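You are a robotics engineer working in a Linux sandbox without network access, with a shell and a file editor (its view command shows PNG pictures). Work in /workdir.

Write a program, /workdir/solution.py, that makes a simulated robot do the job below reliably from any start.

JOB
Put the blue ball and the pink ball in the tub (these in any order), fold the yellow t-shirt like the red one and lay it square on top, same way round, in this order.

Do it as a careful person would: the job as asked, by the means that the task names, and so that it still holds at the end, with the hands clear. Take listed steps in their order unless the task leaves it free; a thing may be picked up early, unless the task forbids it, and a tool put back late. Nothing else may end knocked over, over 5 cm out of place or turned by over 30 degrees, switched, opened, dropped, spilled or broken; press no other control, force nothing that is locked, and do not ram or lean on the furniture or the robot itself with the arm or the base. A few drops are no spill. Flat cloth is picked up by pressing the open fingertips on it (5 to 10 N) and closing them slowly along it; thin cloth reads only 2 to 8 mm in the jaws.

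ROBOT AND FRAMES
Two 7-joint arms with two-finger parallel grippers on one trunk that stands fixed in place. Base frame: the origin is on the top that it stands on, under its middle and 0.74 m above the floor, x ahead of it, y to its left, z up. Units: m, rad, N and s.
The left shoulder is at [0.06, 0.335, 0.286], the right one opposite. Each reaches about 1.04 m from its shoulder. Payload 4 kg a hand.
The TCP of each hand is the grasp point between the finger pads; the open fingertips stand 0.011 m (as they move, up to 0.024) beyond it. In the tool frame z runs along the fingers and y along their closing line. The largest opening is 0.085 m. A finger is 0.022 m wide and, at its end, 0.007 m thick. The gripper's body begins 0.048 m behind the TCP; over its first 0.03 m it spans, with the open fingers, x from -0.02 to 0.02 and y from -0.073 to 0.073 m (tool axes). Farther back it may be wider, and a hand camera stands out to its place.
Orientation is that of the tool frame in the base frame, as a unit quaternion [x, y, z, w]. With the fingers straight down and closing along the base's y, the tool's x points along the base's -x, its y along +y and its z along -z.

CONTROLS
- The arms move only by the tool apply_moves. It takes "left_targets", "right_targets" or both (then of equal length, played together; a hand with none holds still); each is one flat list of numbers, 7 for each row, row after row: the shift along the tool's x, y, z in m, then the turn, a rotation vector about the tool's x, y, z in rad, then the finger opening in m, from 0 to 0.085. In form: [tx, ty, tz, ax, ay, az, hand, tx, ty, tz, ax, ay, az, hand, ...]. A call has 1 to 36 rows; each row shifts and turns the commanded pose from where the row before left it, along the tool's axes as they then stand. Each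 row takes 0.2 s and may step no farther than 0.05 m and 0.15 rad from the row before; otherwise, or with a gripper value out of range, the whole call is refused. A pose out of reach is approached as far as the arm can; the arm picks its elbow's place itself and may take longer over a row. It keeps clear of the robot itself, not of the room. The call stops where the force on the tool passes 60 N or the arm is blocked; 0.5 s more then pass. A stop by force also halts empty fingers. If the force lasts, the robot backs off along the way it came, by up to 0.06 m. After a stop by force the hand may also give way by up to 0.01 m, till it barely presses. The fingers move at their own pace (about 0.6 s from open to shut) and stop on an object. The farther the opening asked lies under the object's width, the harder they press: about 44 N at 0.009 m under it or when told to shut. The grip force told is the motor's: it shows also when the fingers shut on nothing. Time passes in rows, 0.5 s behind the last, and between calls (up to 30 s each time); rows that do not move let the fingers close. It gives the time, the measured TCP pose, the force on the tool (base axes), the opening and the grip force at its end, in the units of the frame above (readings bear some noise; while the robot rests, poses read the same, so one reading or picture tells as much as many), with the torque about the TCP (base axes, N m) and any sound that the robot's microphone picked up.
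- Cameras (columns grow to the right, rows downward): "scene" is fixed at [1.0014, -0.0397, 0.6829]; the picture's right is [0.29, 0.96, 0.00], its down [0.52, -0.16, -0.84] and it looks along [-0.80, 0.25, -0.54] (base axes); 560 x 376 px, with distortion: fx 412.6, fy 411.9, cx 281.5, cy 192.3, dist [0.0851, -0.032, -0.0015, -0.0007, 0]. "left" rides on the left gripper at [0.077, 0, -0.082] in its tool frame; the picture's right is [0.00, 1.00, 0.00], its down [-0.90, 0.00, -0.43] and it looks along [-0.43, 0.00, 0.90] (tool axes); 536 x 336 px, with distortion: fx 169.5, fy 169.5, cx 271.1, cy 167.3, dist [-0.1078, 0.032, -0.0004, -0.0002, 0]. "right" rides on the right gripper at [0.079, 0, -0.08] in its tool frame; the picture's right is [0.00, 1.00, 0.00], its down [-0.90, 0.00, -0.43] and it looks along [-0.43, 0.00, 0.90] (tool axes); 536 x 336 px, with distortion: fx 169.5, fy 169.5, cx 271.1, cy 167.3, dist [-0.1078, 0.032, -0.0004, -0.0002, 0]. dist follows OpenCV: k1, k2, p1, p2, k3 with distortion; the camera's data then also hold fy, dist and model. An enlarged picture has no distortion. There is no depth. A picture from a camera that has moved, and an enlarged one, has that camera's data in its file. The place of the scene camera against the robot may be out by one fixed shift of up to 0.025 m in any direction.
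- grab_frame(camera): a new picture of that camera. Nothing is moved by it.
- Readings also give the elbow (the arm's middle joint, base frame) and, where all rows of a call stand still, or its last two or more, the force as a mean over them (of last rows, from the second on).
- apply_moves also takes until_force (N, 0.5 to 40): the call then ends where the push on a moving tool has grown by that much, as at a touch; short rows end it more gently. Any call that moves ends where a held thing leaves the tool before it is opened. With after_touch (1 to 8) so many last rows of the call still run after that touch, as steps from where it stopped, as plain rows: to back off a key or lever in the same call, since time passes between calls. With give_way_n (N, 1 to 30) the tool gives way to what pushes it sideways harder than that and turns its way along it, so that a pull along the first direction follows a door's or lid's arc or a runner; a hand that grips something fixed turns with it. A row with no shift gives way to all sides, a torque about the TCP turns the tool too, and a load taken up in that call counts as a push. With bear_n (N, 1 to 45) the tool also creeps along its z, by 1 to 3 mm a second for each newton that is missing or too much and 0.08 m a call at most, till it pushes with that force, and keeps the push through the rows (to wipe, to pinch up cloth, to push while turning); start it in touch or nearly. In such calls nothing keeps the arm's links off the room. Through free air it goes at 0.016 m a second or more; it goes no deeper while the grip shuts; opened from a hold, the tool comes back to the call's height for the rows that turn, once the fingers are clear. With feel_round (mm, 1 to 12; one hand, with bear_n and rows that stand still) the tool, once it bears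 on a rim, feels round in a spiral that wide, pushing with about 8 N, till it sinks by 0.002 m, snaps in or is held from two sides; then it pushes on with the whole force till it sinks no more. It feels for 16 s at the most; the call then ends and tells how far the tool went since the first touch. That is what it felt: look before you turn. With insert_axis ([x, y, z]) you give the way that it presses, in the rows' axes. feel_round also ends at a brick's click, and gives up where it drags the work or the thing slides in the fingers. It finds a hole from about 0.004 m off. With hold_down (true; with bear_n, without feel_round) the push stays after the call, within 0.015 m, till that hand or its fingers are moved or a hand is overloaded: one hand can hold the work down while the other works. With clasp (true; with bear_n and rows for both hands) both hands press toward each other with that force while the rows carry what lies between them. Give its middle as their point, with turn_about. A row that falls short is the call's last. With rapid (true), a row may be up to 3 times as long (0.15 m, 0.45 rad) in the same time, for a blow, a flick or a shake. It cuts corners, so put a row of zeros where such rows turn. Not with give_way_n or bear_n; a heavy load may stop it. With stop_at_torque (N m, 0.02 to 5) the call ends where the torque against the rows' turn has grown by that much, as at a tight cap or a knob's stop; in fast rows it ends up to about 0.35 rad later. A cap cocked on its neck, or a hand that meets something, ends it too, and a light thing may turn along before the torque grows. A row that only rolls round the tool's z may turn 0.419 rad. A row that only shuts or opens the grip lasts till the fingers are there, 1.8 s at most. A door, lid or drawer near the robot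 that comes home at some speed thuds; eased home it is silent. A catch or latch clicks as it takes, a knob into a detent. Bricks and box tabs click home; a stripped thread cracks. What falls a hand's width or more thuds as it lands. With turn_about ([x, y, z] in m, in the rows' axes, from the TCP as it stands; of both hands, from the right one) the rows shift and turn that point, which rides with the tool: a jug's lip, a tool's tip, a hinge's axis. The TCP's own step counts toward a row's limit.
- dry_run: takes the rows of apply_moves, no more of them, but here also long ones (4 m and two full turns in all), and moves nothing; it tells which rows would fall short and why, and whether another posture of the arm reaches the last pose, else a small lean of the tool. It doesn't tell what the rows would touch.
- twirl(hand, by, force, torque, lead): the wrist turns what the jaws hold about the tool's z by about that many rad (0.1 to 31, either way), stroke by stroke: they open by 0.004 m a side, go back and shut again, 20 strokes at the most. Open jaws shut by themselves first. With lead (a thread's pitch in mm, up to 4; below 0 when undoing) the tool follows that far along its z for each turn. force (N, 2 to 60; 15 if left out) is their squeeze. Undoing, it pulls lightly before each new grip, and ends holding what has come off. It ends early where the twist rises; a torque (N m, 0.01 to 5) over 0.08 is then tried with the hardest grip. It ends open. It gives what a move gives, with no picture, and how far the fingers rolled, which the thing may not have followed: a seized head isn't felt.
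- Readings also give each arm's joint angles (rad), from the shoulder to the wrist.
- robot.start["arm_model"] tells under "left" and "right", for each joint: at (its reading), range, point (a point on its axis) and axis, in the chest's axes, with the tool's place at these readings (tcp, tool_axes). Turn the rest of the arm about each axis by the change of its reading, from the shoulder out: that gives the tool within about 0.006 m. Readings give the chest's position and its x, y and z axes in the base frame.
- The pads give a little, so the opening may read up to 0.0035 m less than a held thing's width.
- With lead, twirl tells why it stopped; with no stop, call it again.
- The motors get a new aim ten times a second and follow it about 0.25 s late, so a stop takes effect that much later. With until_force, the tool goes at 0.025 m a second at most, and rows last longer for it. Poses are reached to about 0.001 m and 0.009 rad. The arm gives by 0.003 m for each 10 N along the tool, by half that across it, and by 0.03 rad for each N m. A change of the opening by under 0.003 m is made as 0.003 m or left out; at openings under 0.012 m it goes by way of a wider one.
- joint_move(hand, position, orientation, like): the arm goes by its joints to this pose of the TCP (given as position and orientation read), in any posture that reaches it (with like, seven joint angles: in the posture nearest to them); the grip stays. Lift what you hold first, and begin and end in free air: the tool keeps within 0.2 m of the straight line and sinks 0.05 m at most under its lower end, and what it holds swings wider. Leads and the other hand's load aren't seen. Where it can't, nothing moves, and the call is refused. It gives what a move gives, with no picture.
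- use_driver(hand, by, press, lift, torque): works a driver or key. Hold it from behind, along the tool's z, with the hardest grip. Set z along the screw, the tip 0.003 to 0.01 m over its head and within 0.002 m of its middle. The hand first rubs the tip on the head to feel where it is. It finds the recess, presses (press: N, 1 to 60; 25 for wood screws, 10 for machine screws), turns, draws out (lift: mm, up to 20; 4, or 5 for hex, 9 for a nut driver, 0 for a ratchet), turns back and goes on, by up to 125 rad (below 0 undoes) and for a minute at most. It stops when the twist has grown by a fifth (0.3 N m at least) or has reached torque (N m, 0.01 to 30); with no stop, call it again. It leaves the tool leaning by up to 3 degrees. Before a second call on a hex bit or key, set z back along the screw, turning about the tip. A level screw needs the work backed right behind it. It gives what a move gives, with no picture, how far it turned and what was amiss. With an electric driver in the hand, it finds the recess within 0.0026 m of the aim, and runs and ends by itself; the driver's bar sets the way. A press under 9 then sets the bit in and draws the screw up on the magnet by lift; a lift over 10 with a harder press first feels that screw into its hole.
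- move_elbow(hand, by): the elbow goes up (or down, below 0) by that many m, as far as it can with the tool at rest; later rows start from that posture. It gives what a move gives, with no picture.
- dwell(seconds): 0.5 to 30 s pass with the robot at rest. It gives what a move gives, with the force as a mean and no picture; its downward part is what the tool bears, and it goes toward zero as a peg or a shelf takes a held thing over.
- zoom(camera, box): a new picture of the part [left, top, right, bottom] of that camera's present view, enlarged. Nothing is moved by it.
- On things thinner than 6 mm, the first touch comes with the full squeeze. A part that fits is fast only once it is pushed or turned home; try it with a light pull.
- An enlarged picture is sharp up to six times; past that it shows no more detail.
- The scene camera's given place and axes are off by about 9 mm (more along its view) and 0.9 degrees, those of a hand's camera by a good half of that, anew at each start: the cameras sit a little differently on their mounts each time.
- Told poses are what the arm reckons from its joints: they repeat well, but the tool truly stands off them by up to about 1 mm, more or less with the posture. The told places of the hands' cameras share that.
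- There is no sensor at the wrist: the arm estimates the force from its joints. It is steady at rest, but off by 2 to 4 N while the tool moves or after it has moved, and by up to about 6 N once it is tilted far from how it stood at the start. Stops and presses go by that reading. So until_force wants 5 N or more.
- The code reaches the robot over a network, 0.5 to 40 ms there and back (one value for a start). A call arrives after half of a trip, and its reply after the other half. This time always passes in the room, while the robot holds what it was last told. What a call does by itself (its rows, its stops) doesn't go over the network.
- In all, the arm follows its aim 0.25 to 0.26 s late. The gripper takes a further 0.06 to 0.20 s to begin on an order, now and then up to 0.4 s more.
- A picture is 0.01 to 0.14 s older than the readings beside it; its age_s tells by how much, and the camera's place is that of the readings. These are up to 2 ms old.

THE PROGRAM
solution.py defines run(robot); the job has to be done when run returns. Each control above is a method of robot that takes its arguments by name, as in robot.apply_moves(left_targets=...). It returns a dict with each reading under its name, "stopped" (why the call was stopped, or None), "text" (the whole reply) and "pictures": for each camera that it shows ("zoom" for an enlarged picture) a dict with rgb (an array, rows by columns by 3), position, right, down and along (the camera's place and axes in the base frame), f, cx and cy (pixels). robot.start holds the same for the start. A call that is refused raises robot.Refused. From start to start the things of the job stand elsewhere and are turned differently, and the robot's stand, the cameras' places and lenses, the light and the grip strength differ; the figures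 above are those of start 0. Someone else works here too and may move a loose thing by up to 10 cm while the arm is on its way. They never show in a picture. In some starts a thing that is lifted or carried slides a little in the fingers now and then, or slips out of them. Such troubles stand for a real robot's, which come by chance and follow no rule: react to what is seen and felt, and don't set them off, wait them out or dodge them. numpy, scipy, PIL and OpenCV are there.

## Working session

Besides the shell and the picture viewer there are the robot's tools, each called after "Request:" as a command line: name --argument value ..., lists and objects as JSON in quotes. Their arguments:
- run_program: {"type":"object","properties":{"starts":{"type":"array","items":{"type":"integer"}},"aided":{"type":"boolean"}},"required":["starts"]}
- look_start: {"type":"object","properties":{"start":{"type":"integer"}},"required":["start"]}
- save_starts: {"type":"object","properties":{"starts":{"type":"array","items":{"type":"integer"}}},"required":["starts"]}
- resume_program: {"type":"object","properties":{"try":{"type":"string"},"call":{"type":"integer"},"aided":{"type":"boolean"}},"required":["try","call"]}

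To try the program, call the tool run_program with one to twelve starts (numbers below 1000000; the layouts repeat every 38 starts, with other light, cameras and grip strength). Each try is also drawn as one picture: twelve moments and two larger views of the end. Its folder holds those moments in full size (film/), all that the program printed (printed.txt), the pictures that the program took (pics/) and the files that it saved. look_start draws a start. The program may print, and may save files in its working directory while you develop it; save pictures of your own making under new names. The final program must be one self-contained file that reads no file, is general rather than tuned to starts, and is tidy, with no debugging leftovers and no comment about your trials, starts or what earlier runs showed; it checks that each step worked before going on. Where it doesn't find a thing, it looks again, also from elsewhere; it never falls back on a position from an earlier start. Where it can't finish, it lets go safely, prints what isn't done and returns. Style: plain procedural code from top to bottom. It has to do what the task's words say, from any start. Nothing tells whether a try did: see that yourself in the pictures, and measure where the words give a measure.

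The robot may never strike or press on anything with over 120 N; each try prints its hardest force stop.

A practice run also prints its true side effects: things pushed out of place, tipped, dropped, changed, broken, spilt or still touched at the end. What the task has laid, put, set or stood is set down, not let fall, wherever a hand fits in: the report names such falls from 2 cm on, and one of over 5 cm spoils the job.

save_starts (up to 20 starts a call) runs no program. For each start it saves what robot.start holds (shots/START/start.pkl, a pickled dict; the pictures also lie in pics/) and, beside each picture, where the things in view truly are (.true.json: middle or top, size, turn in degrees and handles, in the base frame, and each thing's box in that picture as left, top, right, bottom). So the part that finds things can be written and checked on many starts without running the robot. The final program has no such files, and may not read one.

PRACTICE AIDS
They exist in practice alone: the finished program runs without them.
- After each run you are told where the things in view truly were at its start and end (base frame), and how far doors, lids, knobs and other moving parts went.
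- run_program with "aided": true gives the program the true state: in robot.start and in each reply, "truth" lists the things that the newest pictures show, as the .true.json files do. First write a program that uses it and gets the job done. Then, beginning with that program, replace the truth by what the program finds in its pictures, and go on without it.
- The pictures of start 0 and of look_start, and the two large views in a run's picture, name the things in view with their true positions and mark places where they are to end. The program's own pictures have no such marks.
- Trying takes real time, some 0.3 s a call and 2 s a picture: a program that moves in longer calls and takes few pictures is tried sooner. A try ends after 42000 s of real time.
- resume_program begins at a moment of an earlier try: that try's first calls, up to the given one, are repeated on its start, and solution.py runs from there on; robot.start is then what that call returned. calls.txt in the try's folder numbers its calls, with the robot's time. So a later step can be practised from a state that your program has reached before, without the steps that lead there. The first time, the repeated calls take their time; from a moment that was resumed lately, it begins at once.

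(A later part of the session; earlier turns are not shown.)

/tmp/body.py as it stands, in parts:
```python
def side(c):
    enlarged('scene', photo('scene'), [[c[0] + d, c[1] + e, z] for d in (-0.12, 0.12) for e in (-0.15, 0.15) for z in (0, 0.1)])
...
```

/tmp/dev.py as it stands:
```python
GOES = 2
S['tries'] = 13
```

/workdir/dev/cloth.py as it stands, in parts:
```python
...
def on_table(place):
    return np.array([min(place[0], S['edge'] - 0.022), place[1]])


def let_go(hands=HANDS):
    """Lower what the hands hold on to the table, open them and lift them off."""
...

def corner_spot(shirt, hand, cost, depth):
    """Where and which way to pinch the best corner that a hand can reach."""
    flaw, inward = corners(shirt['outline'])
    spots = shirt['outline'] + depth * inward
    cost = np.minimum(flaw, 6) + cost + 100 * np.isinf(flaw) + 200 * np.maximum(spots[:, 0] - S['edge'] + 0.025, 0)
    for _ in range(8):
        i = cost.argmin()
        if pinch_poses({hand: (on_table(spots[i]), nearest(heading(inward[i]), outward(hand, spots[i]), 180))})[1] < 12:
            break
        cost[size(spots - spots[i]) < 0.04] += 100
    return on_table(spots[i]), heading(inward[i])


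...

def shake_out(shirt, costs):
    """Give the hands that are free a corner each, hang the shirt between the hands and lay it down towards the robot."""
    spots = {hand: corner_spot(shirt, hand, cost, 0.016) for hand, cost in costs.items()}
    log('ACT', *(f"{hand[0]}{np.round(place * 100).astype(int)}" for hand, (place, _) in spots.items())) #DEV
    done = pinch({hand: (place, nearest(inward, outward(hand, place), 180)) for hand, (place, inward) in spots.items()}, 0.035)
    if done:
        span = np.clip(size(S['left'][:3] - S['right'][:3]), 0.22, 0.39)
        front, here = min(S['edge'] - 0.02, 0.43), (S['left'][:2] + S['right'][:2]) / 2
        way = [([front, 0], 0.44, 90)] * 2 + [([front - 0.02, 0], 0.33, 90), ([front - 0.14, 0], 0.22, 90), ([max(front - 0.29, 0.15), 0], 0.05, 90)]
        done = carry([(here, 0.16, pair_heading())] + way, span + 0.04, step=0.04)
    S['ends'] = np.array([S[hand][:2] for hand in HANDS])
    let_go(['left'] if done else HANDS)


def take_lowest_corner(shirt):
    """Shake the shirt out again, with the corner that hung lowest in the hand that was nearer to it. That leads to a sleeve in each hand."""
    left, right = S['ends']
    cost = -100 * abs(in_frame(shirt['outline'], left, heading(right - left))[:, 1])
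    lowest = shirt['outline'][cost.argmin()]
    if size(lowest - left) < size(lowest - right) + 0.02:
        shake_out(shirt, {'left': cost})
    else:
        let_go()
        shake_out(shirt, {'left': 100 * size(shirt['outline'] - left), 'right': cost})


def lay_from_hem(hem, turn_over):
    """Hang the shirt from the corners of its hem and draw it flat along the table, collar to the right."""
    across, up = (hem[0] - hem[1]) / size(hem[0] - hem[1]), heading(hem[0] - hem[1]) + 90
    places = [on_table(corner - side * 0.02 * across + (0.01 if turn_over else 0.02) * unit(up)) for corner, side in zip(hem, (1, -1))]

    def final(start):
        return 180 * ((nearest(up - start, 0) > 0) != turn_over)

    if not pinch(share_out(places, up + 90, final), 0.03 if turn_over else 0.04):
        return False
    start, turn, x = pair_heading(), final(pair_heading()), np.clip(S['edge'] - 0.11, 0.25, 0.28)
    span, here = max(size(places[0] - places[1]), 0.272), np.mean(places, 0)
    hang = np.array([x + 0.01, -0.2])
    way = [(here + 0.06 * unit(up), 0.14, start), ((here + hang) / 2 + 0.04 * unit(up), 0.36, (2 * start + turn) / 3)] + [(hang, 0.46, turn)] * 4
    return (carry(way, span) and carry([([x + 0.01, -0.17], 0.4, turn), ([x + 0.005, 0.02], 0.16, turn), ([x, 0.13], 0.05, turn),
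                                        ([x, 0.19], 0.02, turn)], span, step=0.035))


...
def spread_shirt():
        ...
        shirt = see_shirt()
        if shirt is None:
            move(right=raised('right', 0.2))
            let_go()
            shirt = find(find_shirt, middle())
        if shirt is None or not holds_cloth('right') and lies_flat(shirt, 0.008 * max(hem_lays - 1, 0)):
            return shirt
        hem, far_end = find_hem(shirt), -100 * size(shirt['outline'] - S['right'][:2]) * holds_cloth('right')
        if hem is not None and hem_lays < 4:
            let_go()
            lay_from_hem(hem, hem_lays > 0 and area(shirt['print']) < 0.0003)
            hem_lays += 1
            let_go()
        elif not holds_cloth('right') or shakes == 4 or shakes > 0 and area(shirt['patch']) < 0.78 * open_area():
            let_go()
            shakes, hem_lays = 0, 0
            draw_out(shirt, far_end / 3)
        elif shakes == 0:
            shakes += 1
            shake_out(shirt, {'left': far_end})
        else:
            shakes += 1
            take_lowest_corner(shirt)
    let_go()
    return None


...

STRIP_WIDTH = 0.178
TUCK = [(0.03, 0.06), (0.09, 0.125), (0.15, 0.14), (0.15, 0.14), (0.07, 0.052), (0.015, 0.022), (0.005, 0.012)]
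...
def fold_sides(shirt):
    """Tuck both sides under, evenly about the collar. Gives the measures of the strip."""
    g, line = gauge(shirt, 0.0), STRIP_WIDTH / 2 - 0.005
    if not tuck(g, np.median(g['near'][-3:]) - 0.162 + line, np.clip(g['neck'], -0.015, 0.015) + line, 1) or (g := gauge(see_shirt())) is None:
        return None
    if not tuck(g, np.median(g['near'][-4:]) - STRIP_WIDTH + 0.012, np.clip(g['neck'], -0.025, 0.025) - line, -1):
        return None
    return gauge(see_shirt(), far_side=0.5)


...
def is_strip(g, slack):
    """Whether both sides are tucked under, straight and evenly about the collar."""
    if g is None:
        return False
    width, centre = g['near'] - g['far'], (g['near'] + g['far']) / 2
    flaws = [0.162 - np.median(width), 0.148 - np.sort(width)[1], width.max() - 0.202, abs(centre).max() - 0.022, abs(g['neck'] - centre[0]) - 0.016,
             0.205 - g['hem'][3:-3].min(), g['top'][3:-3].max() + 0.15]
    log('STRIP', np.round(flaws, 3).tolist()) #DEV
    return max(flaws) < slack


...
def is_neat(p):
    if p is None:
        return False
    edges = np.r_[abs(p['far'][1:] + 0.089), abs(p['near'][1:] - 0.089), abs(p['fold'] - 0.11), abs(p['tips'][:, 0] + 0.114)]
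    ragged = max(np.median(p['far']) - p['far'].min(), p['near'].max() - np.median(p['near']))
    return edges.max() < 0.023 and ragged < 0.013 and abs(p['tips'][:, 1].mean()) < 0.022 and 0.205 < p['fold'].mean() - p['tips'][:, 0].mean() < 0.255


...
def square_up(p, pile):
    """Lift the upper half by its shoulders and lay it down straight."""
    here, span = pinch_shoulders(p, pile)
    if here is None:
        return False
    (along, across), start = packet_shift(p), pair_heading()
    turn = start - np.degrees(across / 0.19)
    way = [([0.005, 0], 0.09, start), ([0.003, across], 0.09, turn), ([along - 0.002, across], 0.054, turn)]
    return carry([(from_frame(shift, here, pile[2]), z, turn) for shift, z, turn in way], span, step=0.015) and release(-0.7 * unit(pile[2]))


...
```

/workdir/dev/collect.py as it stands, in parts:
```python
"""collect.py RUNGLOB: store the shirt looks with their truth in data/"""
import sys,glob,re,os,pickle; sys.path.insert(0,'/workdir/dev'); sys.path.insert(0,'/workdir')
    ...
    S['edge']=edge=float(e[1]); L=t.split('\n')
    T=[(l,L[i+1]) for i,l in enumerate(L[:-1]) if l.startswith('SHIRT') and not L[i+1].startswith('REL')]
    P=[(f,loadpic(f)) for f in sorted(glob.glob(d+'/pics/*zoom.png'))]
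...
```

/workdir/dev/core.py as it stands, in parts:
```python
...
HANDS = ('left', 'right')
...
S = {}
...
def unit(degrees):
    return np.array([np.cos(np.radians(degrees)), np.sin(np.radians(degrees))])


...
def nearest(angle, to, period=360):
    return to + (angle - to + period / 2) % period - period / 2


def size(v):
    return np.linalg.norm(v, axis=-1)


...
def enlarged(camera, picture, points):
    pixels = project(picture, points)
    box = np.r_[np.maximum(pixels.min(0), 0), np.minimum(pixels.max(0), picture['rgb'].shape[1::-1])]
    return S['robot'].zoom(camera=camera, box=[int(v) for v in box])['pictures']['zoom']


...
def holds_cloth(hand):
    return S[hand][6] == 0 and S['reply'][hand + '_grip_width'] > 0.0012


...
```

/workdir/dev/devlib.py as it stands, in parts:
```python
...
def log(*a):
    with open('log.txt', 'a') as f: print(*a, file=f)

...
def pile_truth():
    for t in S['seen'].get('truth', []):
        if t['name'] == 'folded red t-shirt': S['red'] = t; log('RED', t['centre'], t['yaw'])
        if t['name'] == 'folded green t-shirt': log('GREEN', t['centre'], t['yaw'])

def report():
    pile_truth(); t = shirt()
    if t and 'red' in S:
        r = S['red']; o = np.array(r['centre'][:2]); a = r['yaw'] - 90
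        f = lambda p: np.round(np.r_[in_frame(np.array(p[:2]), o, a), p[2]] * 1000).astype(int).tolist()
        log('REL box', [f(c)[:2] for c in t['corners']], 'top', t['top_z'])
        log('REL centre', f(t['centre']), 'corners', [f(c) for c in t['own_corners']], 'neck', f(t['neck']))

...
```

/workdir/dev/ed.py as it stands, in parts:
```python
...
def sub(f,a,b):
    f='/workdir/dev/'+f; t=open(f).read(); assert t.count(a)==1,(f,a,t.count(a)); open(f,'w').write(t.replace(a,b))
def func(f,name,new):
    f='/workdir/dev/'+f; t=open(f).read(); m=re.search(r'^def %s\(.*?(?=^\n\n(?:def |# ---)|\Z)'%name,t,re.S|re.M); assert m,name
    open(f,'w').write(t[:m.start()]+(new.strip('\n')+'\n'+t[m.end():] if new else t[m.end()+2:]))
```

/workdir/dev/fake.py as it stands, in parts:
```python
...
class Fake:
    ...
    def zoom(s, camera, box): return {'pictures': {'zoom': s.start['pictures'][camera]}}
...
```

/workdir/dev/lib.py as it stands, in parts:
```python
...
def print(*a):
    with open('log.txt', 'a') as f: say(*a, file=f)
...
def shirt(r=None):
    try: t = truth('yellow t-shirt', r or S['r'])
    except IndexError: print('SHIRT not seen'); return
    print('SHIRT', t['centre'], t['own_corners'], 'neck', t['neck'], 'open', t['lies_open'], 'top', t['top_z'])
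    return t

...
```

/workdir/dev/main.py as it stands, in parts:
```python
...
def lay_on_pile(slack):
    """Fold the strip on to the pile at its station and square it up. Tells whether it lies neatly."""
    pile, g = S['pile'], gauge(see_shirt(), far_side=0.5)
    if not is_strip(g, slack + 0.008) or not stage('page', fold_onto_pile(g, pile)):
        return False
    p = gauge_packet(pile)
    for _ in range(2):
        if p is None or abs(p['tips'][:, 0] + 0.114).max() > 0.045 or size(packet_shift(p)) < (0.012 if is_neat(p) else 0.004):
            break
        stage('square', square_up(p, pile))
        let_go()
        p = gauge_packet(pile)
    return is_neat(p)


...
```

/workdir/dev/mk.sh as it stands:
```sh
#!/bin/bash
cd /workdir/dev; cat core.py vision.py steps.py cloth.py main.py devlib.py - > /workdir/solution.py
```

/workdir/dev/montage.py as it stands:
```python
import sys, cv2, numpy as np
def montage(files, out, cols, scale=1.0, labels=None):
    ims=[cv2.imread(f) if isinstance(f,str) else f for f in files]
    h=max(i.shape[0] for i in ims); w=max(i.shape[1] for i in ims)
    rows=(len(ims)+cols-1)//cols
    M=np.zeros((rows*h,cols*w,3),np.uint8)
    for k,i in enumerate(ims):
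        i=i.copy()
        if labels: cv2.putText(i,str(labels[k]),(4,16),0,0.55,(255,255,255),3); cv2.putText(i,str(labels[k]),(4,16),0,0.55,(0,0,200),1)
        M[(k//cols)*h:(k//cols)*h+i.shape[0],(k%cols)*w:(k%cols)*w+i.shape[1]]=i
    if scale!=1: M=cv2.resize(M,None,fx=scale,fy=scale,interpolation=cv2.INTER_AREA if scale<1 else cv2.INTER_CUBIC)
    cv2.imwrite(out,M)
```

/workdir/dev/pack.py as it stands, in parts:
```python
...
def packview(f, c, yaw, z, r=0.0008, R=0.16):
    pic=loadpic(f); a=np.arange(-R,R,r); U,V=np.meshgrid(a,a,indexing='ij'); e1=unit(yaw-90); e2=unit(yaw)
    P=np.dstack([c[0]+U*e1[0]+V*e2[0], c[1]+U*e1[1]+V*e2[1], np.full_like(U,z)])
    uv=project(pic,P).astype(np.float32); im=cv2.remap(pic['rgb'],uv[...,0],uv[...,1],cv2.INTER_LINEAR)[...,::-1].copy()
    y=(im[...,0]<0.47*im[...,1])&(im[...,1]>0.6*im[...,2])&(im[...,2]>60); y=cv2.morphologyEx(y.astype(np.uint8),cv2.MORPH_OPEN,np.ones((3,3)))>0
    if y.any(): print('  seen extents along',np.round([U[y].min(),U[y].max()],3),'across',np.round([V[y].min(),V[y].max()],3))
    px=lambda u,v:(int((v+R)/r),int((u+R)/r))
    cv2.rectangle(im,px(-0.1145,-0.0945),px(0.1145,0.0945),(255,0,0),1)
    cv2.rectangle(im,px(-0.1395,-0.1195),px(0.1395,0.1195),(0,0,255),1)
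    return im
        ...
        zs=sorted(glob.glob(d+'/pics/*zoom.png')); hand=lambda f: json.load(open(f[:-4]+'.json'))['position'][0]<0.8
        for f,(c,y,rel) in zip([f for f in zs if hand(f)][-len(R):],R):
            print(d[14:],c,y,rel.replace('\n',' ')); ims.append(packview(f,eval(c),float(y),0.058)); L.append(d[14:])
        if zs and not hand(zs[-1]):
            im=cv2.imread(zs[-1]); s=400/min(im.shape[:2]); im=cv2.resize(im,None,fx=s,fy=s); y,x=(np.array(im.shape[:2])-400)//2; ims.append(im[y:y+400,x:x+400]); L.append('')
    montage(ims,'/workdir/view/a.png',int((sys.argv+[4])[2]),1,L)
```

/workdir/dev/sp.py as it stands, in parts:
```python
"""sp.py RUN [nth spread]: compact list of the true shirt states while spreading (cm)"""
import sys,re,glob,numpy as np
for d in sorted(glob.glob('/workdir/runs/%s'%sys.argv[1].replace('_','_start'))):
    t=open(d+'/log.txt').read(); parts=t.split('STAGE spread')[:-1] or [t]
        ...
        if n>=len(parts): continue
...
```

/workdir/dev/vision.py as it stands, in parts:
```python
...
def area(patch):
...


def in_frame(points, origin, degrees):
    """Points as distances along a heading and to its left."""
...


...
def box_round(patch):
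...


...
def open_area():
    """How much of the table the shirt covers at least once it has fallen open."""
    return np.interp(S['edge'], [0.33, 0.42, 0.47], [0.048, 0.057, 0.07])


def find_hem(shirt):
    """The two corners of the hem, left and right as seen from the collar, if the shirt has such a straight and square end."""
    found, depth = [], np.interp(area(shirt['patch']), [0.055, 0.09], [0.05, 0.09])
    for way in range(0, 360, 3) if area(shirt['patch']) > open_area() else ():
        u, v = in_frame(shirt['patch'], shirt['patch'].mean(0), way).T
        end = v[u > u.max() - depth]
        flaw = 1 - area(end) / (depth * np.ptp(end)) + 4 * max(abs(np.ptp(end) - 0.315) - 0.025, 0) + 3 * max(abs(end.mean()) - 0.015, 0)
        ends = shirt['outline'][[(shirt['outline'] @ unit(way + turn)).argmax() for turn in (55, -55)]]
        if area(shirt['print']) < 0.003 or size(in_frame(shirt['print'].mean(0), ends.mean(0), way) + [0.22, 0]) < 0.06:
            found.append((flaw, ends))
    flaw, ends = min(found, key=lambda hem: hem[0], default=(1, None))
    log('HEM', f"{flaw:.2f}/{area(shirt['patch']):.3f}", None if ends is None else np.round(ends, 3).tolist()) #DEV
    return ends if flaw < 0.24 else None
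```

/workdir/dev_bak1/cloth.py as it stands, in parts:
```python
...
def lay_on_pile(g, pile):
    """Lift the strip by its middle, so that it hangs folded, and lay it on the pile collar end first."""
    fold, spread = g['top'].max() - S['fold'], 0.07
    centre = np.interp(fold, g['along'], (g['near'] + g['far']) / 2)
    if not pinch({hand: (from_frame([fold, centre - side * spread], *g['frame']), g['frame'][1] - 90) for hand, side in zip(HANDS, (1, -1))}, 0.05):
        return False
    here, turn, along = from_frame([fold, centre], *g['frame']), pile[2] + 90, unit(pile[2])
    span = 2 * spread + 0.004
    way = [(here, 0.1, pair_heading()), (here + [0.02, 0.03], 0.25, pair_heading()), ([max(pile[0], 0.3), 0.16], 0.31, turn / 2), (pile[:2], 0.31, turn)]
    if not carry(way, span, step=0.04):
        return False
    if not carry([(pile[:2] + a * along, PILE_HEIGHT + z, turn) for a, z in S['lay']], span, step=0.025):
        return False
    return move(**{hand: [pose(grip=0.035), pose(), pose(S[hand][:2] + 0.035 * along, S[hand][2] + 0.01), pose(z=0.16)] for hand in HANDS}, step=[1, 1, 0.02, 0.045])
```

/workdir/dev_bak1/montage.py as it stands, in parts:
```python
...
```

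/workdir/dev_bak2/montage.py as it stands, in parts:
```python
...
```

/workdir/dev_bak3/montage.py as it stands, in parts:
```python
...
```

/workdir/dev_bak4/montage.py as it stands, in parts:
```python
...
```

```bash
cd /workdir/dev; python - <<'E'
from ed import *
func('vision.py','find_hem','''
def find_hem(shirt):
    """The two corners of the hem, left and right as seen from the collar, if the shirt has such a straight and square end. One may hang over the table's edge."""
    patch, outline, found = shirt['patch'], shirt['outline'], []
    depth = np.interp(area(patch), [0.055, 0.09], [0.05, 0.09])
    for way in range(0, 360, 3) if area(patch) > open_area() else ():
        u, v = in_frame(patch, patch.mean(0), way).T
        end, rim = u > u.max() - depth, outline[in_frame(outline, patch.mean(0), way)[:, 0] > u.max() - 0.8 * depth]
        width, least = np.ptp(v[end]), 0.2 if abs(way - 90) < 20 and patch[end, 0].max() > S['edge'] - 0.01 else 0.29
        flaw = 1 - area(patch[end]) / (depth * width) + 4 * max(least - width, width - 0.34, 0) + 3 * max(abs(v[end].mean()) - 0.015, 0)
        ends = rim[[(rim @ unit(way + turn)).argmax() for turn in (52, -52)]]
        if area(shirt['print']) < 0.003 or size(in_frame(shirt['print'].mean(0), ends.mean(0), way) + [0.22, 0]) < 0.06:
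            found.append((flaw, ends))
    flaw, ends = min(found, key=lambda hem: hem[0], default=(1, None))
    log('HEM', f"{flaw:.2f}/{area(shirt['patch']):.3f}", None if ends is None else np.round(ends, 3).tolist()) #DEV
    return ends if flaw < 0.165 else None
''')
sub('vision.py',"np.interp(S['edge'], [0.33, 0.42, 0.47], [0.048, 0.057, 0.07])","np.interp(S['edge'], [0.34, 0.46], [0.05, 0.068])")
sub('cloth.py',"span, here = max(size(places[0] - places[1]), 0.272), np.mean(places, 0)","span, here = np.clip(0.272, *size(places[0] - places[1]) + np.array([0, 0.03])), np.mean(places, 0)")
sub('cloth.py','''def shake_out(shirt, costs):
    """Give the hands that are free a corner each, hang the shirt between the hands and lay it down towards the robot."""
    spots = {hand: corner_spot(shirt, hand, cost, 0.016) for hand, cost in costs.items()}
''','''def shake_out(spots):
    """Pinch with the hands that are free, hang the shirt between both hands and lay it down towards the robot. The right hand keeps hold."""
''')
sub('cloth.py',"shake_out(shirt, {'left': cost})","shake_out({'left': corner_spot(shirt, 'left', cost)})")
sub('cloth.py',"""        shake_out(shirt, {'left': 100 * size(shirt['outline'] - left), 'right': cost})
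""",'''        shake_out({'left': corner_spot(shirt, 'left', 100 * size(shirt['outline'] - left)), 'right': corner_spot(shirt, 'right', cost)})


def unroll(shirt, box):
    """Shake out a shirt that is folded or rolled lengthwise by its far side."""
    way = nearest(box[2], 90, 180)
    u, v = in_frame(shirt['outline'], box, way).T
    places = [shirt['outline'][(v + (abs(u - at) > 0.02)).argmin()] + 0.013 * unit(way + 90) for at in (0.14, -0.14)]
    shake_out({hand: (on_table(place), way) for hand, place in zip(HANDS, places)})
''')
sub('cloth.py',"def corner_spot(shirt, hand, cost, depth):","def corner_spot(shirt, hand, cost, depth=0.016):")
sub('cloth.py',"span = np.clip(size(S['left'][:3] - S['right'][:3]), 0.22, 0.39)","span = np.interp(size(S['left'][:3] - S['right'][:3]), [0.22, 0.3, 0.39], [0.25, 0.315, 0.43])")
sub('cloth.py',"span + 0.04, step=0.04","span, step=0.04")
sub('cloth.py',"""        if hem is not None and hem_lays < 4:""","""        box = box_round(shirt['patch'])
        rolled = shakes > 0 and area(shirt['patch']) < open_area() if holds_cloth('right') else box[3] > max(0.35, 1.6 * box[4])
        if hem is not None and hem_lays < 4:""")
sub('cloth.py',"""        elif not holds_cloth('right') or shakes == 4 or shakes > 0 and area(shirt['patch']) < 0.78 * open_area():
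""","""        elif rolled and shakes < 6 and abs(unit(box[2])[1]) > 0.7:
            let_go()
            shakes, hem_lays = shakes + 1, 0
            unroll(shirt, box)
        elif not holds_cloth('right') or shakes >= 6:
""")
sub('cloth.py',"shake_out(shirt, {'left': far_end})","shake_out({'left': corner_spot(shirt, 'left', far_end)})")
sub('cloth.py',"STRIP_WIDTH = 0.178","SHOULDER_WIDTH, HEM_WIDTH = 0.18, 0.164")
sub('cloth.py',"STRIP_WIDTH / 2 - 0.005","SHOULDER_WIDTH / 2 - 0.005")
sub('cloth.py',"np.median(g['near'][-3:]) - 0.162 + line","np.median(g['near'][-3:]) - 0.167 + HEM_WIDTH / 2")
sub('cloth.py',"- STRIP_WIDTH + 0.012","- HEM_WIDTH + 0.012")
sub('cloth.py',"[0.162 - np.median(width), 0.148 - np.sort(width)[1]","[0.157 - np.median(width[:6]), 0.14 - np.sort(width)[1]")
sub('cloth.py',"([along - 0.002, across], 0.054, turn)","([along + 0.002, across], 0.054, turn)")
sub('main.py',"(0.012 if is_neat(p)","(0.015 if is_neat(p)")
E
./mk.sh < /tmp/dev.py; python hems.py 0.3 0.1; cd ..; grep -h -E "^(GAUGE|STAGE (spread|strip))" runs/055_start{9,12,27,31}/log.txt | grep -A3 "STAGE spread" | cut -c1-200 | sed -E 's/hem.*near/near/'
```

```text
055_12_097 0.19/0.084 F-; 055_9_062 0.19/0.086 F-; 055_12_059 0.20/0.084 F-; 055_31_060 0.21/0.093 F-; 055_37_063 0.22/0.066 F-; 055_27_059 0.23/0.067 F-; 055_21_260 0.27/0.057 F-; 055_12_080 1.00/0.049 F-; 055_37_096 1.00/0.052 F-; 055_12_104 0.04/0.088 T+; 055_31_068 0.04/0.101 T+; 055_12_116 0.05/0.139 T+; 055_9_070 0.05/0.089 T+; 055_2_089 0.06/0.055 T+; 055_21_082 0.07/0.112 T+; 055_21_103 0.07/0.112 T+; 055_21_110 0.07/0.092 T+; 055_27_067 0.07/0.085 T+; 055_27_106 0.07/0.096 T+; 055_2_102 0.07/0.093 T+; 055_21_167 0.08/0.075 T+; 055_37_116 0.08/0.066 T+; 055_37_153 0.10/0.063 T+; 055_12_067 0.11/0.091 T+; 055_21_067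 0.11/0.071 T+; 055_37_075 0.15/0.069 T+; 055_31_116 0.21/0.104 T-; 055_21_214 0.28/0.073 T-; 055_9_120 0.28/0.100 T-; 055_12_158 0.29/0.098 T-
STAGE spread True 166
GAUGE [0.281 0.011] 90 neck 1 near 159 159 159 159 159 159 | far 157 157 157 155 155 153 |
GAUGE [0.266 0.007] 91 neck 9 near 90 87 86 85 86 87 | far 184 183 152 149 146 145 |
GAUGE [0.268 0.004] 91 neck -6 near 73 77 80 80 77 77 | far 89 87 86 86 87 85 |
--
STAGE spread True 299
GAUGE [ 0.283 -0.   ] 90 neck -17 near 157 161 161 163 161 159 | far 185 163 161 157 153 151 |
GAUGE [0.272 0.001] 91 neck -9 near 78 75 76 77 76 77 | far 168 201 202 161 158 153 |
GAUGE [0.288 0.002] 89 neck -16 near 74 77 76 77 78 77 | far 100 91 90 91 92 96 |
--
STAGE spread True 164
GAUGE [ 0.292 -0.007] 93 neck -8 near 158 157 159 159 157 154 | far 130 134 136 139 145 153 |
GAUGE [ 0.277 -0.01 ] 91 neck -12 near 83 82 83 82 81 87 | far 143 145 150 155 158 152 |
GAUGE [ 0.292 -0.011] 93 neck -9 near 84 85 86 87 88 88 | far 88 87 85 88 87 88 |
--
STAGE spread True 169
GAUGE [ 0.28  -0.012] 90 neck 2 near 158 160 160 160 158 162 | far 160 158 156 156 156 152 |
GAUGE [ 0.264 -0.011] 94 neck 6 near 85 85 83 82 82 88 | far 192 194 158 159 157 153 |
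GAUGE [ 0.276 -0.011] 94 neck 3 near 89 90 88 88 90 92 | far 77 75 77 77 77 77 |
```

```bash
cd /workdir/dev; python - <<'E'
from ed import *
sub('vision.py',"0.2 if abs(way - 90) < 20","0.23 if abs(way - 90) < 20")
sub('devlib.py',"    pile_truth(); t = shirt()\n","    pile_truth(); t = shirt(); log('PIC', S['zooms'])\n")
sub('core.py',"    return S['robot'].zoom(","    S['zooms'] = S.get('zooms', -1) + 1 #DEV\n    return S['robot'].zoom(")
sub('collect.py',"not L[i+1].startswith('REL')","not L[i+1].startswith(('REL','PIC'))")
sub('pack.py',r"SHIRT.*\n(REL.*\nREL.*)'",r"SHIRT.*\nPIC (\d+)\n(REL.*\nREL.*)'")
sub('pack.py',"for f,(c,y,rel) in zip([f for f in zs if hand(f)][-len(R):],R):","for f,c,y,rel in [(zs[int(n)],c,y,rel) for c,y,n,rel in R]:")
sub('pack.py',"if zs and not hand(zs[-1]):\n            im=cv2.imread(zs[-1])","for f in [f for f in zs if not hand(f)][-1:]:\n            im=cv2.imread(f)")
sub('pack.py',"montage(ims,","montage([cv2.resize(i,None,fx=0.55,fy=0.55,interpolation=cv2.INTER_AREA) for i in ims],")
sub('pack.py',"print(d[14:],c,y,rel.replace('\\n',' '))","print(d[23:],rel.split('\\n')[1][4:].replace(', ',','))")
sub('pack.py',"    if y.any(): print(","    if 0: print(")
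E
cat > /tmp/b.py <<'E'
GOES = 3
S['tries'] = 13
_is_strip = is_strip
def is_strip(g, slack):
    return _is_strip(g, slack) and slack > 0
E
./mk.sh < /tmp/b.py
```

```text
(no output)
```

Request:
run_program --starts '[2,7,37,11,13,23]' --aided true

```text
start 2: the program ran to its end; ended at 415 s after 145 calls; force stops 0; side effects: none; picture: runs/056_start2/film.png
truly, at the start (base frame, m): blue ball middle [0.22, 0.53, 0.024], turned -43.0 degrees; tub top [0.24, 0.667, 0.004], turned 100.0 degrees; pink ball middle [0.259, 0.34, 0.024], turned 57.0 degrees; yellow t-shirt middle [0.182, -0.089, 0.029], its own corners (two of the hem, then the upper outer ends) [[0.255, -0.069, 0.002], [0.225, -0.057, 0.001], [0.125, -0.115, 0.001], [0.273, -0.033, 0.002]], the middle of its top edge [0.246, -0.117, 0.036], 23% lying open; tub middle [0.24, 0.667, 0.015], turned 100.0 degrees
truly, at the end (base frame, m): blue ball middle [0.224, 0.706, 0.029], turned 17.0 degrees; tub top [0.239, 0.668, 0.004], turned 99.0 degrees; pink ball middle [0.238, 0.633, 0.028], turned -107.0 degrees; yellow t-shirt middle [0.155, 0.04, 0.018], its own corners (two of the hem, then the upper outer ends) [[0.133, -0.113, 0.003], [0.173, -0.052, 0.011], [0.16, 0.102, 0.001], [0.108, 0.084, 0.001]], the middle of its top edge [0.17, 0.158, 0.041], 34% lying open; folded red t-shirt middle [0.043, 0.52, 0.031], turned 91.0 degrees; folded green t-shirt middle [0.033, 0.517, 0.01], turned 88.0 degrees
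balls True 57; edge 0.322 57; spread False 414; Not done: the yellow t-shirt does not lie neatly folded on the pile

start 7: the program ran to its end; ended at 571 s after 207 calls; force stops 0; side effects: none; picture: runs/056_start7/film.png
truly, at the start (base frame, m): blue ball middle [0.229, 0.247, 0.024], turned -165.0 degrees; tub top [0.286, 0.567, 0.004], turned 95.0 degrees; pink ball middle [0.25, 0.338, 0.024], turned -127.0 degrees; yellow t-shirt middle [0.189, -0.156, 0.029], its own corners (two of the hem, then the upper outer ends) [[0.258, -0.123, 0.002], [0.227, -0.117, 0.001], [0.138, -0.191, 0.001], [0.269, -0.084, 0.002]], the middle of its top edge [0.257, -0.172, 0.036], 23% lying open; tub middle [0.286, 0.567, 0.015], turned 95.0 degrees
truly, at the end (base frame, m): blue ball middle [0.284, 0.54, 0.028], turned -174.0 degrees; tub top [0.286, 0.566, 0.004], turned 95.0 degrees; pink ball middle [0.274, 0.59, 0.031], turned -36.0 degrees; yellow t-shirt middle [0.141, -0.018, 0.019], its own corners (two of the hem, then the upper outer ends) [[0.207, -0.157, 0.02], [0.159, -0.133, 0.027], [0.162, 0.182, 0.004], [0.151, -0.17, 0.006]], the middle of its top edge [0.114, 0.041, 0.002], 26% lying open
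balls True 61; edge 0.37200000000000005 61; spread True 171; strip False 249; spread False 569; Not done: the yellow t-shirt does not lie neatly folded on the pile

start 37: the program ran to its end; ended at 553 s after 203 calls; force stops 0; side effects: none; picture: runs/056_start37/film.png
truly, at the start (base frame, m): blue ball middle [0.299, 0.131, 0.024], turned 138.0 degrees; tub top [0.237, 0.48, 0.004], turned 96.0 degrees; pink ball middle [0.295, 0.259, 0.024], turned -48.0 degrees; yellow t-shirt middle [0.259, -0.233, 0.029], its own corners (two of the hem, then the upper outer ends) [[0.334, -0.245, 0.002], [0.312, -0.222, 0.001], [0.197, -0.232, 0.001], [0.365, -0.22, 0.002]], the middle of its top edge [0.306, -0.285, 0.036], 22% lying open; tub middle [0.237, 0.48, 0.015], turned 96.0 degrees
truly, at the end (base frame, m): blue ball middle [0.24, 0.462, 0.028], turned -165.0 degrees; tub top [0.237, 0.479, 0.004], turned 96.0 degrees; pink ball middle [0.235, 0.513, 0.028], turned 47.0 degrees; yellow t-shirt middle [0.199, 0.004, 0.019], its own corners (two of the hem, then the upper outer ends) [[0.224, -0.118, 0.011], [0.261, -0.14, 0.006], [0.237, -0.055, 0.015], [0.153, 0.17, 0.001]], the middle of its top edge [0.142, -0.014, 0.02], 33% lying open; tub middle [0.237, 0.479, 0.015], turned 96.0 degrees
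balls True 60; edge 0.42 60; spread True 167; strip False 246; spread False 552; Not done: the yellow t-shirt does not lie neatly folded on the pile

start 11: the program ran to its end; ended at 760 s after 272 calls; force stops 0; side effects: none; picture: runs/056_start11/film.png
truly, at the start (base frame, m): blue ball middle [0.404, 0.588, 0.024], turned 148.0 degrees; tub top [0.346, 0.729, 0.004], turned 76.0 degrees; pink ball middle [0.256, 0.378, 0.024], turned -97.0 degrees; yellow t-shirt middle [0.206, 0.005, 0.029], its own corners (two of the hem, then the upper outer ends) [[0.281, 0.015, 0.002], [0.254, 0.03, 0.001], [0.147, -0.013, 0.001], [0.304, 0.049, 0.002]], the middle of its top edge [0.266, -0.032, 0.036], 23% lying open; tub middle [0.346, 0.729, 0.015], turned 76.0 degrees; folded red t-shirt middle [0.12, 0.671, 0.031], turned 81.0 degrees; folded green t-shirt middle [0.11, 0.674, 0.01], turned 78.0 degrees
truly, at the end (base frame, m): blue ball middle [0.351, 0.716, 0.029], turned -151.0 degrees; tub top [0.346, 0.729, 0.004], turned 76.0 degrees; pink ball middle [0.358, 0.765, 0.028], turned -28.0 degrees; yellow t-shirt middle [0.237, -0.041, 0.011], its own corners (two of the hem, then the upper outer ends) [[0.306, -0.069, 0.029], [0.155, 0.173, 0.006], [0.362, 0.094, 0.001], [0.175, -0.169, 0.029]], the middle of its top edge [0.331, -0.097, 0.003], 50% lying open
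balls True 50; edge 0.47600000000000003 50; spread True 161; strip False 242; spread True 414; strip False 460; spread False 758; Not done: the yellow t-shirt does not lie neatly folded on the pile

start 13: the program ran to its end; ended at 700 s after 286 calls; force stops 0; side effects: none; picture: runs/056_start13/film.png
truly, at the start (base frame, m): blue ball middle [0.418, 0.559, 0.024], turned 89.0 degrees; tub top [0.397, 0.686, 0.004], turned 92.0 degrees; pink ball middle [0.398, 0.388, 0.024], turned 56.0 degrees; yellow t-shirt middle [0.296, -0.073, 0.029], its own corners (two of the hem, then the upper outer ends) [[0.363, -0.037, 0.002], [0.331, -0.033, 0.001], [0.247, -0.111, 0.001], [0.372, 0.002, 0.002]], the middle of its top edge [0.365, -0.086, 0.036], 23% lying open; tub middle [0.397, 0.686, 0.015], turned 92.0 degrees; folded red t-shirt middle [0.177, 0.603, 0.031], turned 93.0 degrees; folded green t-shirt middle [0.166, 0.598, 0.01], turned 90.0 degrees
truly, at the end (base frame, m): blue ball middle [0.396, 0.716, 0.028], turned 98.0 degrees; tub top [0.398, 0.683, 0.004], turned 90.0 degrees; pink ball middle [0.395, 0.647, 0.028], turned -126.0 degrees; yellow t-shirt middle [0.181, 0.602, 0.056], its own corners (two of the hem, then the upper outer ends) [[0.09, 0.605, 0.047], [0.093, 0.622, 0.05], [0.14, 0.561, 0.05], [0.153, 0.598, 0.057]], the middle of its top edge [0.077, 0.581, 0.045], 26% lying open; folded red t-shirt middle [0.169, 0.594, 0.031], turned 92.0 degrees; folded green t-shirt middle [0.164, 0.577, 0.01], turned 89.0 degrees
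balls True 48; edge 0.47600000000000003 48; spread True 161; strip False 234; spread True 410; strip True 456; room True 467; bring True 532; page True 567; neat True 593; back True 694;

start 23: the program ran to its end; ended at 550 s after 207 calls; force stops 0; side effects: none; picture: runs/056_start23/film.png
truly, at the start (base frame, m): blue ball middle [0.336, 0.443, 0.024], turned -92.0 degrees; tub top [0.335, 0.566, 0.004], turned 72.0 degrees; pink ball middle [0.314, 0.245, 0.024], turned 93.0 degrees; yellow t-shirt middle [0.223, -0.103, 0.029], its own corners (two of the hem, then the upper outer ends) [[0.295, -0.126, 0.002], [0.277, -0.1, 0.001], [0.162, -0.093, 0.001], [0.33, -0.106, 0.002]], the middle of its top edge [0.262, -0.161, 0.036], 22% lying open; tub middle [0.335, 0.566, 0.015], turned 72.0 degrees
truly, at the end (base frame, m): blue ball middle [0.326, 0.558, 0.029], turned -71.0 degrees; tub top [0.336, 0.567, 0.004], turned 73.0 degrees; pink ball middle [0.346, 0.603, 0.028], turned 147.0 degrees; yellow t-shirt middle [0.191, 0.006, 0.013], its own corners (two of the hem, then the upper outer ends) [[0.187, -0.192, 0.017], [0.333, -0.123, 0.002], [0.242, 0.188, 0.008], [0.208, -0.011, 0.001]], the middle of its top edge [0.185, 0.164, 0.005], 44% lying open; folded red t-shirt middle [0.102, 0.537, 0.031], turned 92.0 degrees; folded green t-shirt middle [0.092, 0.532, 0.01], turned 90.0 degrees
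balls True 51; edge 0.42 51; spread True 162; strip False 235; spread False 548; Not done: the yellow t-shirt does not lie neatly folded on the pile
```

```bash
cd /workdir; python dev/collect.py 056 >/dev/null; python dev/pack.py 056 7; python dev/sp.py '056_*' | sed -E 's/ S .* o / o /; s/hem //' | tr '\n' '|' | sed 's/==/\n==/g'
```

```text
13 centre [12,6,56] corners [[-78,14,46],[-75,30,50],[-31,-33,50],[-17,4,57]] neck [-93,-10,45]
13 centre [12,8,56] corners [[-79,14,47],[-75,31,50],[-30,-32,50],[-16,5,57]] neck [-92,-10,45]

== 056_start11 0|H 28,2 25,3 o .23 1.00/0.034 D[31  4] |H 38,-3 30,7 o .41 1.00/0.064 l[31  6] |H 4,6 15,22 o .71 0.22/0.104 l[39 10] |H 40,-15 39,15 o .63 0.04/0.092 |H 42,22 12,20 o .89 P |
== 056_start11 1|H 28,23 26,22 o .49 P 0.54/0.075 l[34 15] r[ 35 -14] |H 16,21 28,22 o .56 0.34/0.079 l[13 20] r[36 -9] |H 18,15 26,9 o .47 0.25/0.068 l[33 10] |H 40,13 35,-15 o .54 0.11/0.078 |H 13,21 42,20 o .87 0.08/0.134 |H 43,18 14,19 o .76 P 0.08/0.119 |H 42,20 14,20 o .77 P |
== 056_start11 2|H 26,18 14,20 o .42 P 1.00/0.064 l[30 21] r[ 32 -10] |H 21,12 20,17 o .46 1.00/0.063 l[24 16] r[34 -7] |H 37,17 18,17 o .66 0.18/0.096 l[15 15] r[ 42 -10] |H 33,9 19,20 o .46 1.00/0.068 l[31 11] r[ 24 -13] |H 13,13 34,18 o .66 0.21/0.100 l[14 14] r[45 -2] |H 15,21 32,0 o .38 1.00/0.055 l[20 11] r[ 27 -13] |H 20,21 23,-1 o .32 1.00/0.038 D[19 19] |H 40,-31 42,-16 o .35 1.00/0.052 l[19  4] |H 14,-19 30,-6 o .38 1.00/0.053 l[31 11] r[ 22 -13] |H 21,-21 36,-18 o .54 0.19/0.080 l[37 11] |H 27,-20 33,-7 o .42 1.00/0.061 l[19 11] r[ 28 -13] |H 25,-26 21,-9 o .31 1.00/0.036 l[19 13] r[ 25 -14] |H 30,-18 38,4 o .53 0.19/0.070 l[37  3] |
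== 056_start13 0|H 36,-4 33,-3 o .23 1.00/0.033 D[38  0] |H 35,-1 22,8 o .32 1.00/0.050 l[23  6] |H 24,8 15,23 o .64 0.22/0.094 l[40 11] |H 41,-11 40,17 o .63 0.04/0.092 |H 43,21 12,21 o .89 P |
== 056_start13 1|H 28,20 27,20 o .44 P 1.00/0.066 l[33 17] r[ 36 -13] |H 16,18 30,19 o .56 0.37/0.077 l[14 19] r[37 -9] |H 17,16 25,7 o .48 0.25/0.070 l[33 11] |H 37,12 35,-17 o .59 0.10/0.085 |H 12,22 42,22 o .88 0.07/0.133 |H 43,18 14,16 o .79 P 0.04/0.120 |H 44,23 14,24 o .87 P |
== 056_start2 0|H 26,-7 22,-6 o .23 1.00/0.032 D[27 -5] |H 30,-1 32,11 o .39 0.46/0.058 l[30  9] |H 6,5 16,23 o .45 0.24/0.062 l[28  9] |H 27,-14 26,16 o .49 0.11/0.069 |H 32,22v 10,22 o .6 P 0.18/0.082 D[ 9 -7] |H 18,12 18,-8 o .35 1.17/0.051 l[18  9] |H 12,23 12,3 o .37 0.28/0.051 l[27  9] |H 27,13 26,-16 o .5 0.08/0.069 |H 10,20 31,24v o .62 0.10/0.082 |H 35,19 19,13 o .56 0.15/0.076 |H 37,19v 21,15 o .49 0.12/0.064 |H 13,15 19,6 o .28 1.00/0.033 D[ 9 18] |H 25,-22 28,-16 o .33 1.00/0.049 l[23  6] |
== 056_start23 0|H 30,-13 28,-10 o .22 1.00/0.033 D[ 32 -12] |H 34,-4 32,5 o .35 1.00/0.055 l[30  4] |H 22,4 15,21 o .56 0.19/0.081 l[38  9] |H 36,-15 36,15 o .55 0.10/0.082 |H 42,21 12,22 o .84 P |
== 056_start23 1|H 26,24 27,23 o .46 P 0.63/0.069 l[33 19] r[ 37 -12] |H 19,20 27,20 o .5 0.31/0.066 l[12 18] r[ 33 -10] |H 19,13 24,10 o .42 0.32/0.062 l[30 10] |H 39,14 31,-14 o .5 0.17/0.075 l[37 12] |H 16,23 27,2 o .3 1.00/0.042 l[25 10] r[ 15 -16] |H 19,16 21,9 o .25 1.00/0.035 l[21  9] r[ 20 -16] |H 28,20 19,11 o .57 0.45/0.077 D[28 18] |H 36,-31 23,-17 o .34 1.00/0.054 l[24  6] |H 14,-20 27,-11 o .44 0.50/0.062 l[28  3] |H 14,-14 36,-19 o .7 0.26/0.106 l[40  4] |H 14,-18 30,0 o .37 1.00/0.054 l[25 15] r[ 24 -10] |H 23,-21 24,-11 o .37 1.00/0.050 l[32 10] r[ 23 -16] |H 17,-17 33,-19 o .59 0.32/0.087 l[39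 10] |
== 056_start37 0|H 33,-24 31,-22 o .22 1.00/0.034 D[ 36 -24] |H 34,-11 23,6 o .35 1.00/0.051 l[21  4] |H 28,3 12,20 o .52 0.17/0.069 l[33 11] |H 36,-14 35,16 o .54 0.06/0.072 |H 42,23 12,22 o .85 P |
== 056_start37 1|H 31,25 30,22 o .47 P 0.58/0.070 l[35 15] r[ 36 -13] |H 20,20 31,18 o .54 0.24/0.068 l[34 10] |H 20,14 16,15 o .43 1.00/0.057 l[23 10] r[ 27 -14] |H 15,17 18,17 o .37 1.00/0.044 l[27 14] r[ 25 -12] |H 20,15 21,13 o .33 1.00/0.041 l[23 11] r[ 26 -13] |H 30,20 14,15 o .63 0.37/0.087 l[14 17] r[37 -3] |H 26,2 15,14 o .33 1.00/0.043 D[15 16] |H 24,-20 38,-33 o .4 1.00/0.060 l[31  2] |H 12,-4 16,-20 o .4 1.00/0.054 l[18 16] r[27 -9] |H 29,16 35,-6 o .44 1.00/0.057 l[21 15] r[36 -6] |H 23,8 15,-14 o .3 1.00/0.035 l[20 17] r[23 -7] |H 15,7 15,-16 o .26 1.00/0.030 l[18 15] r[ 18 -13] |H 28,-4 15,-19 o .33 1.00/0.035 l[14 14] r[ 24 -10] |
== 056_start7 0|H 26,-12 23,-12 o .23 1.00/0.034 D[ 26 -10] |H 31,-2 31,10 o .37 0.53/0.059 l[32  8] |H 14,5 15,22 o .45 0.22/0.066 l[32  8] |H 31,-15 28,14 o .48 0.09/0.073 |H 40,20v 12,21 o .77 P |
== 056_start7 1|H 30,23 28,21 o .49 P 0.61/0.071 l[34 17] r[ 32 -12] |H 16,19 24,16 o .42 1.00/0.050 l[26 12] r[ 25 -12] |H 17,15 17,16 o .43 1.00/0.051 l[26 13] r[ 26 -13] |H 17,12 20,14 o .38 1.00/0.046 l[25 14] r[ 24 -12] |H 16,14 20,16 o .46 0.33/0.063 l[12 15] r[ 33 -12] |H 19,20 21,17 o .31 1.00/0.041 l[24 15] r[ 23 -11] |H 27,18 13,16 o .53 0.41/0.069 D[29 18] |H 31,-32 22,-12 o .35 0.50/0.057 l[32  4] |H 16,-21 21,-11 o .31 1.00/0.045 l[23 15] r[ 23 -14] |H 16,-22 16,-12 o .38 1.00/0.052 l[16 15] r[31 -6] |H 32,-12 28,14 o .43 0.17/0.061 l[12 14] r[ 33 -12] |H 15,-17 23,1 o .26 1.00/0.038 l[23 14] r[ 19 -11] |H 16,-19 21,-9 o .29 1.00/0.038 l[19 15] r[ 22 -11] |
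```

View /workdir/view/a.png

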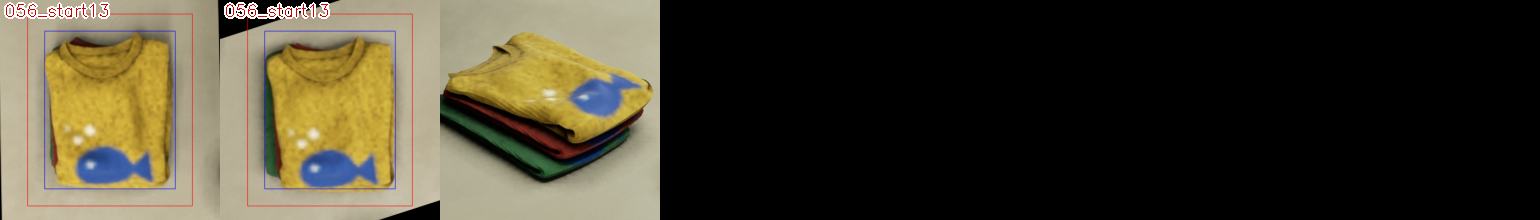

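```bash
cd /workdir; cat > dev/ds.py <<'E'
"""ds.py COLS RUN:lo-hi ...: stored shirt looks with true hem corners (red), armpits (blue) and neck (white)"""
import sys,glob,pickle,os,cv2; sys.path.insert(0,'/workdir/dev')
from montage import montage
ims=[];L=[]
for a in sys.argv[2:]:
    run,rng=a.split(':'); lo,hi=map(int,rng.split('-'))
    for f in sorted(glob.glob(f'/workdir/data/{run}_*.pkl'))[lo:hi+1]:
        d=pickle.load(open(f,'rb')); im=d['im'].copy()
        for p,c in zip([*d['corners'],d['neck']],[(0,0,255)]*2+[(255,0,0)]*2+[(255,255,255)]): cv2.circle(im,(int((p[1]+.36)/.002),int(p[0]/.002)),3,c,-1)
        ims.append(cv2.resize(im[5:235,40:],None,fx=.75,fy=.75,interpolation=cv2.INTER_AREA)); L.append(os.path.basename(f)[4:-4])
montage(ims,'/workdir/view/a.png',int(sys.argv[1]),1,L)
E
python dev/ds.py 7 056_23:9-15 056_37:9-15 056_11:9-17 056_11:19-23 056_2:4-10
```

```text
(no output)
```

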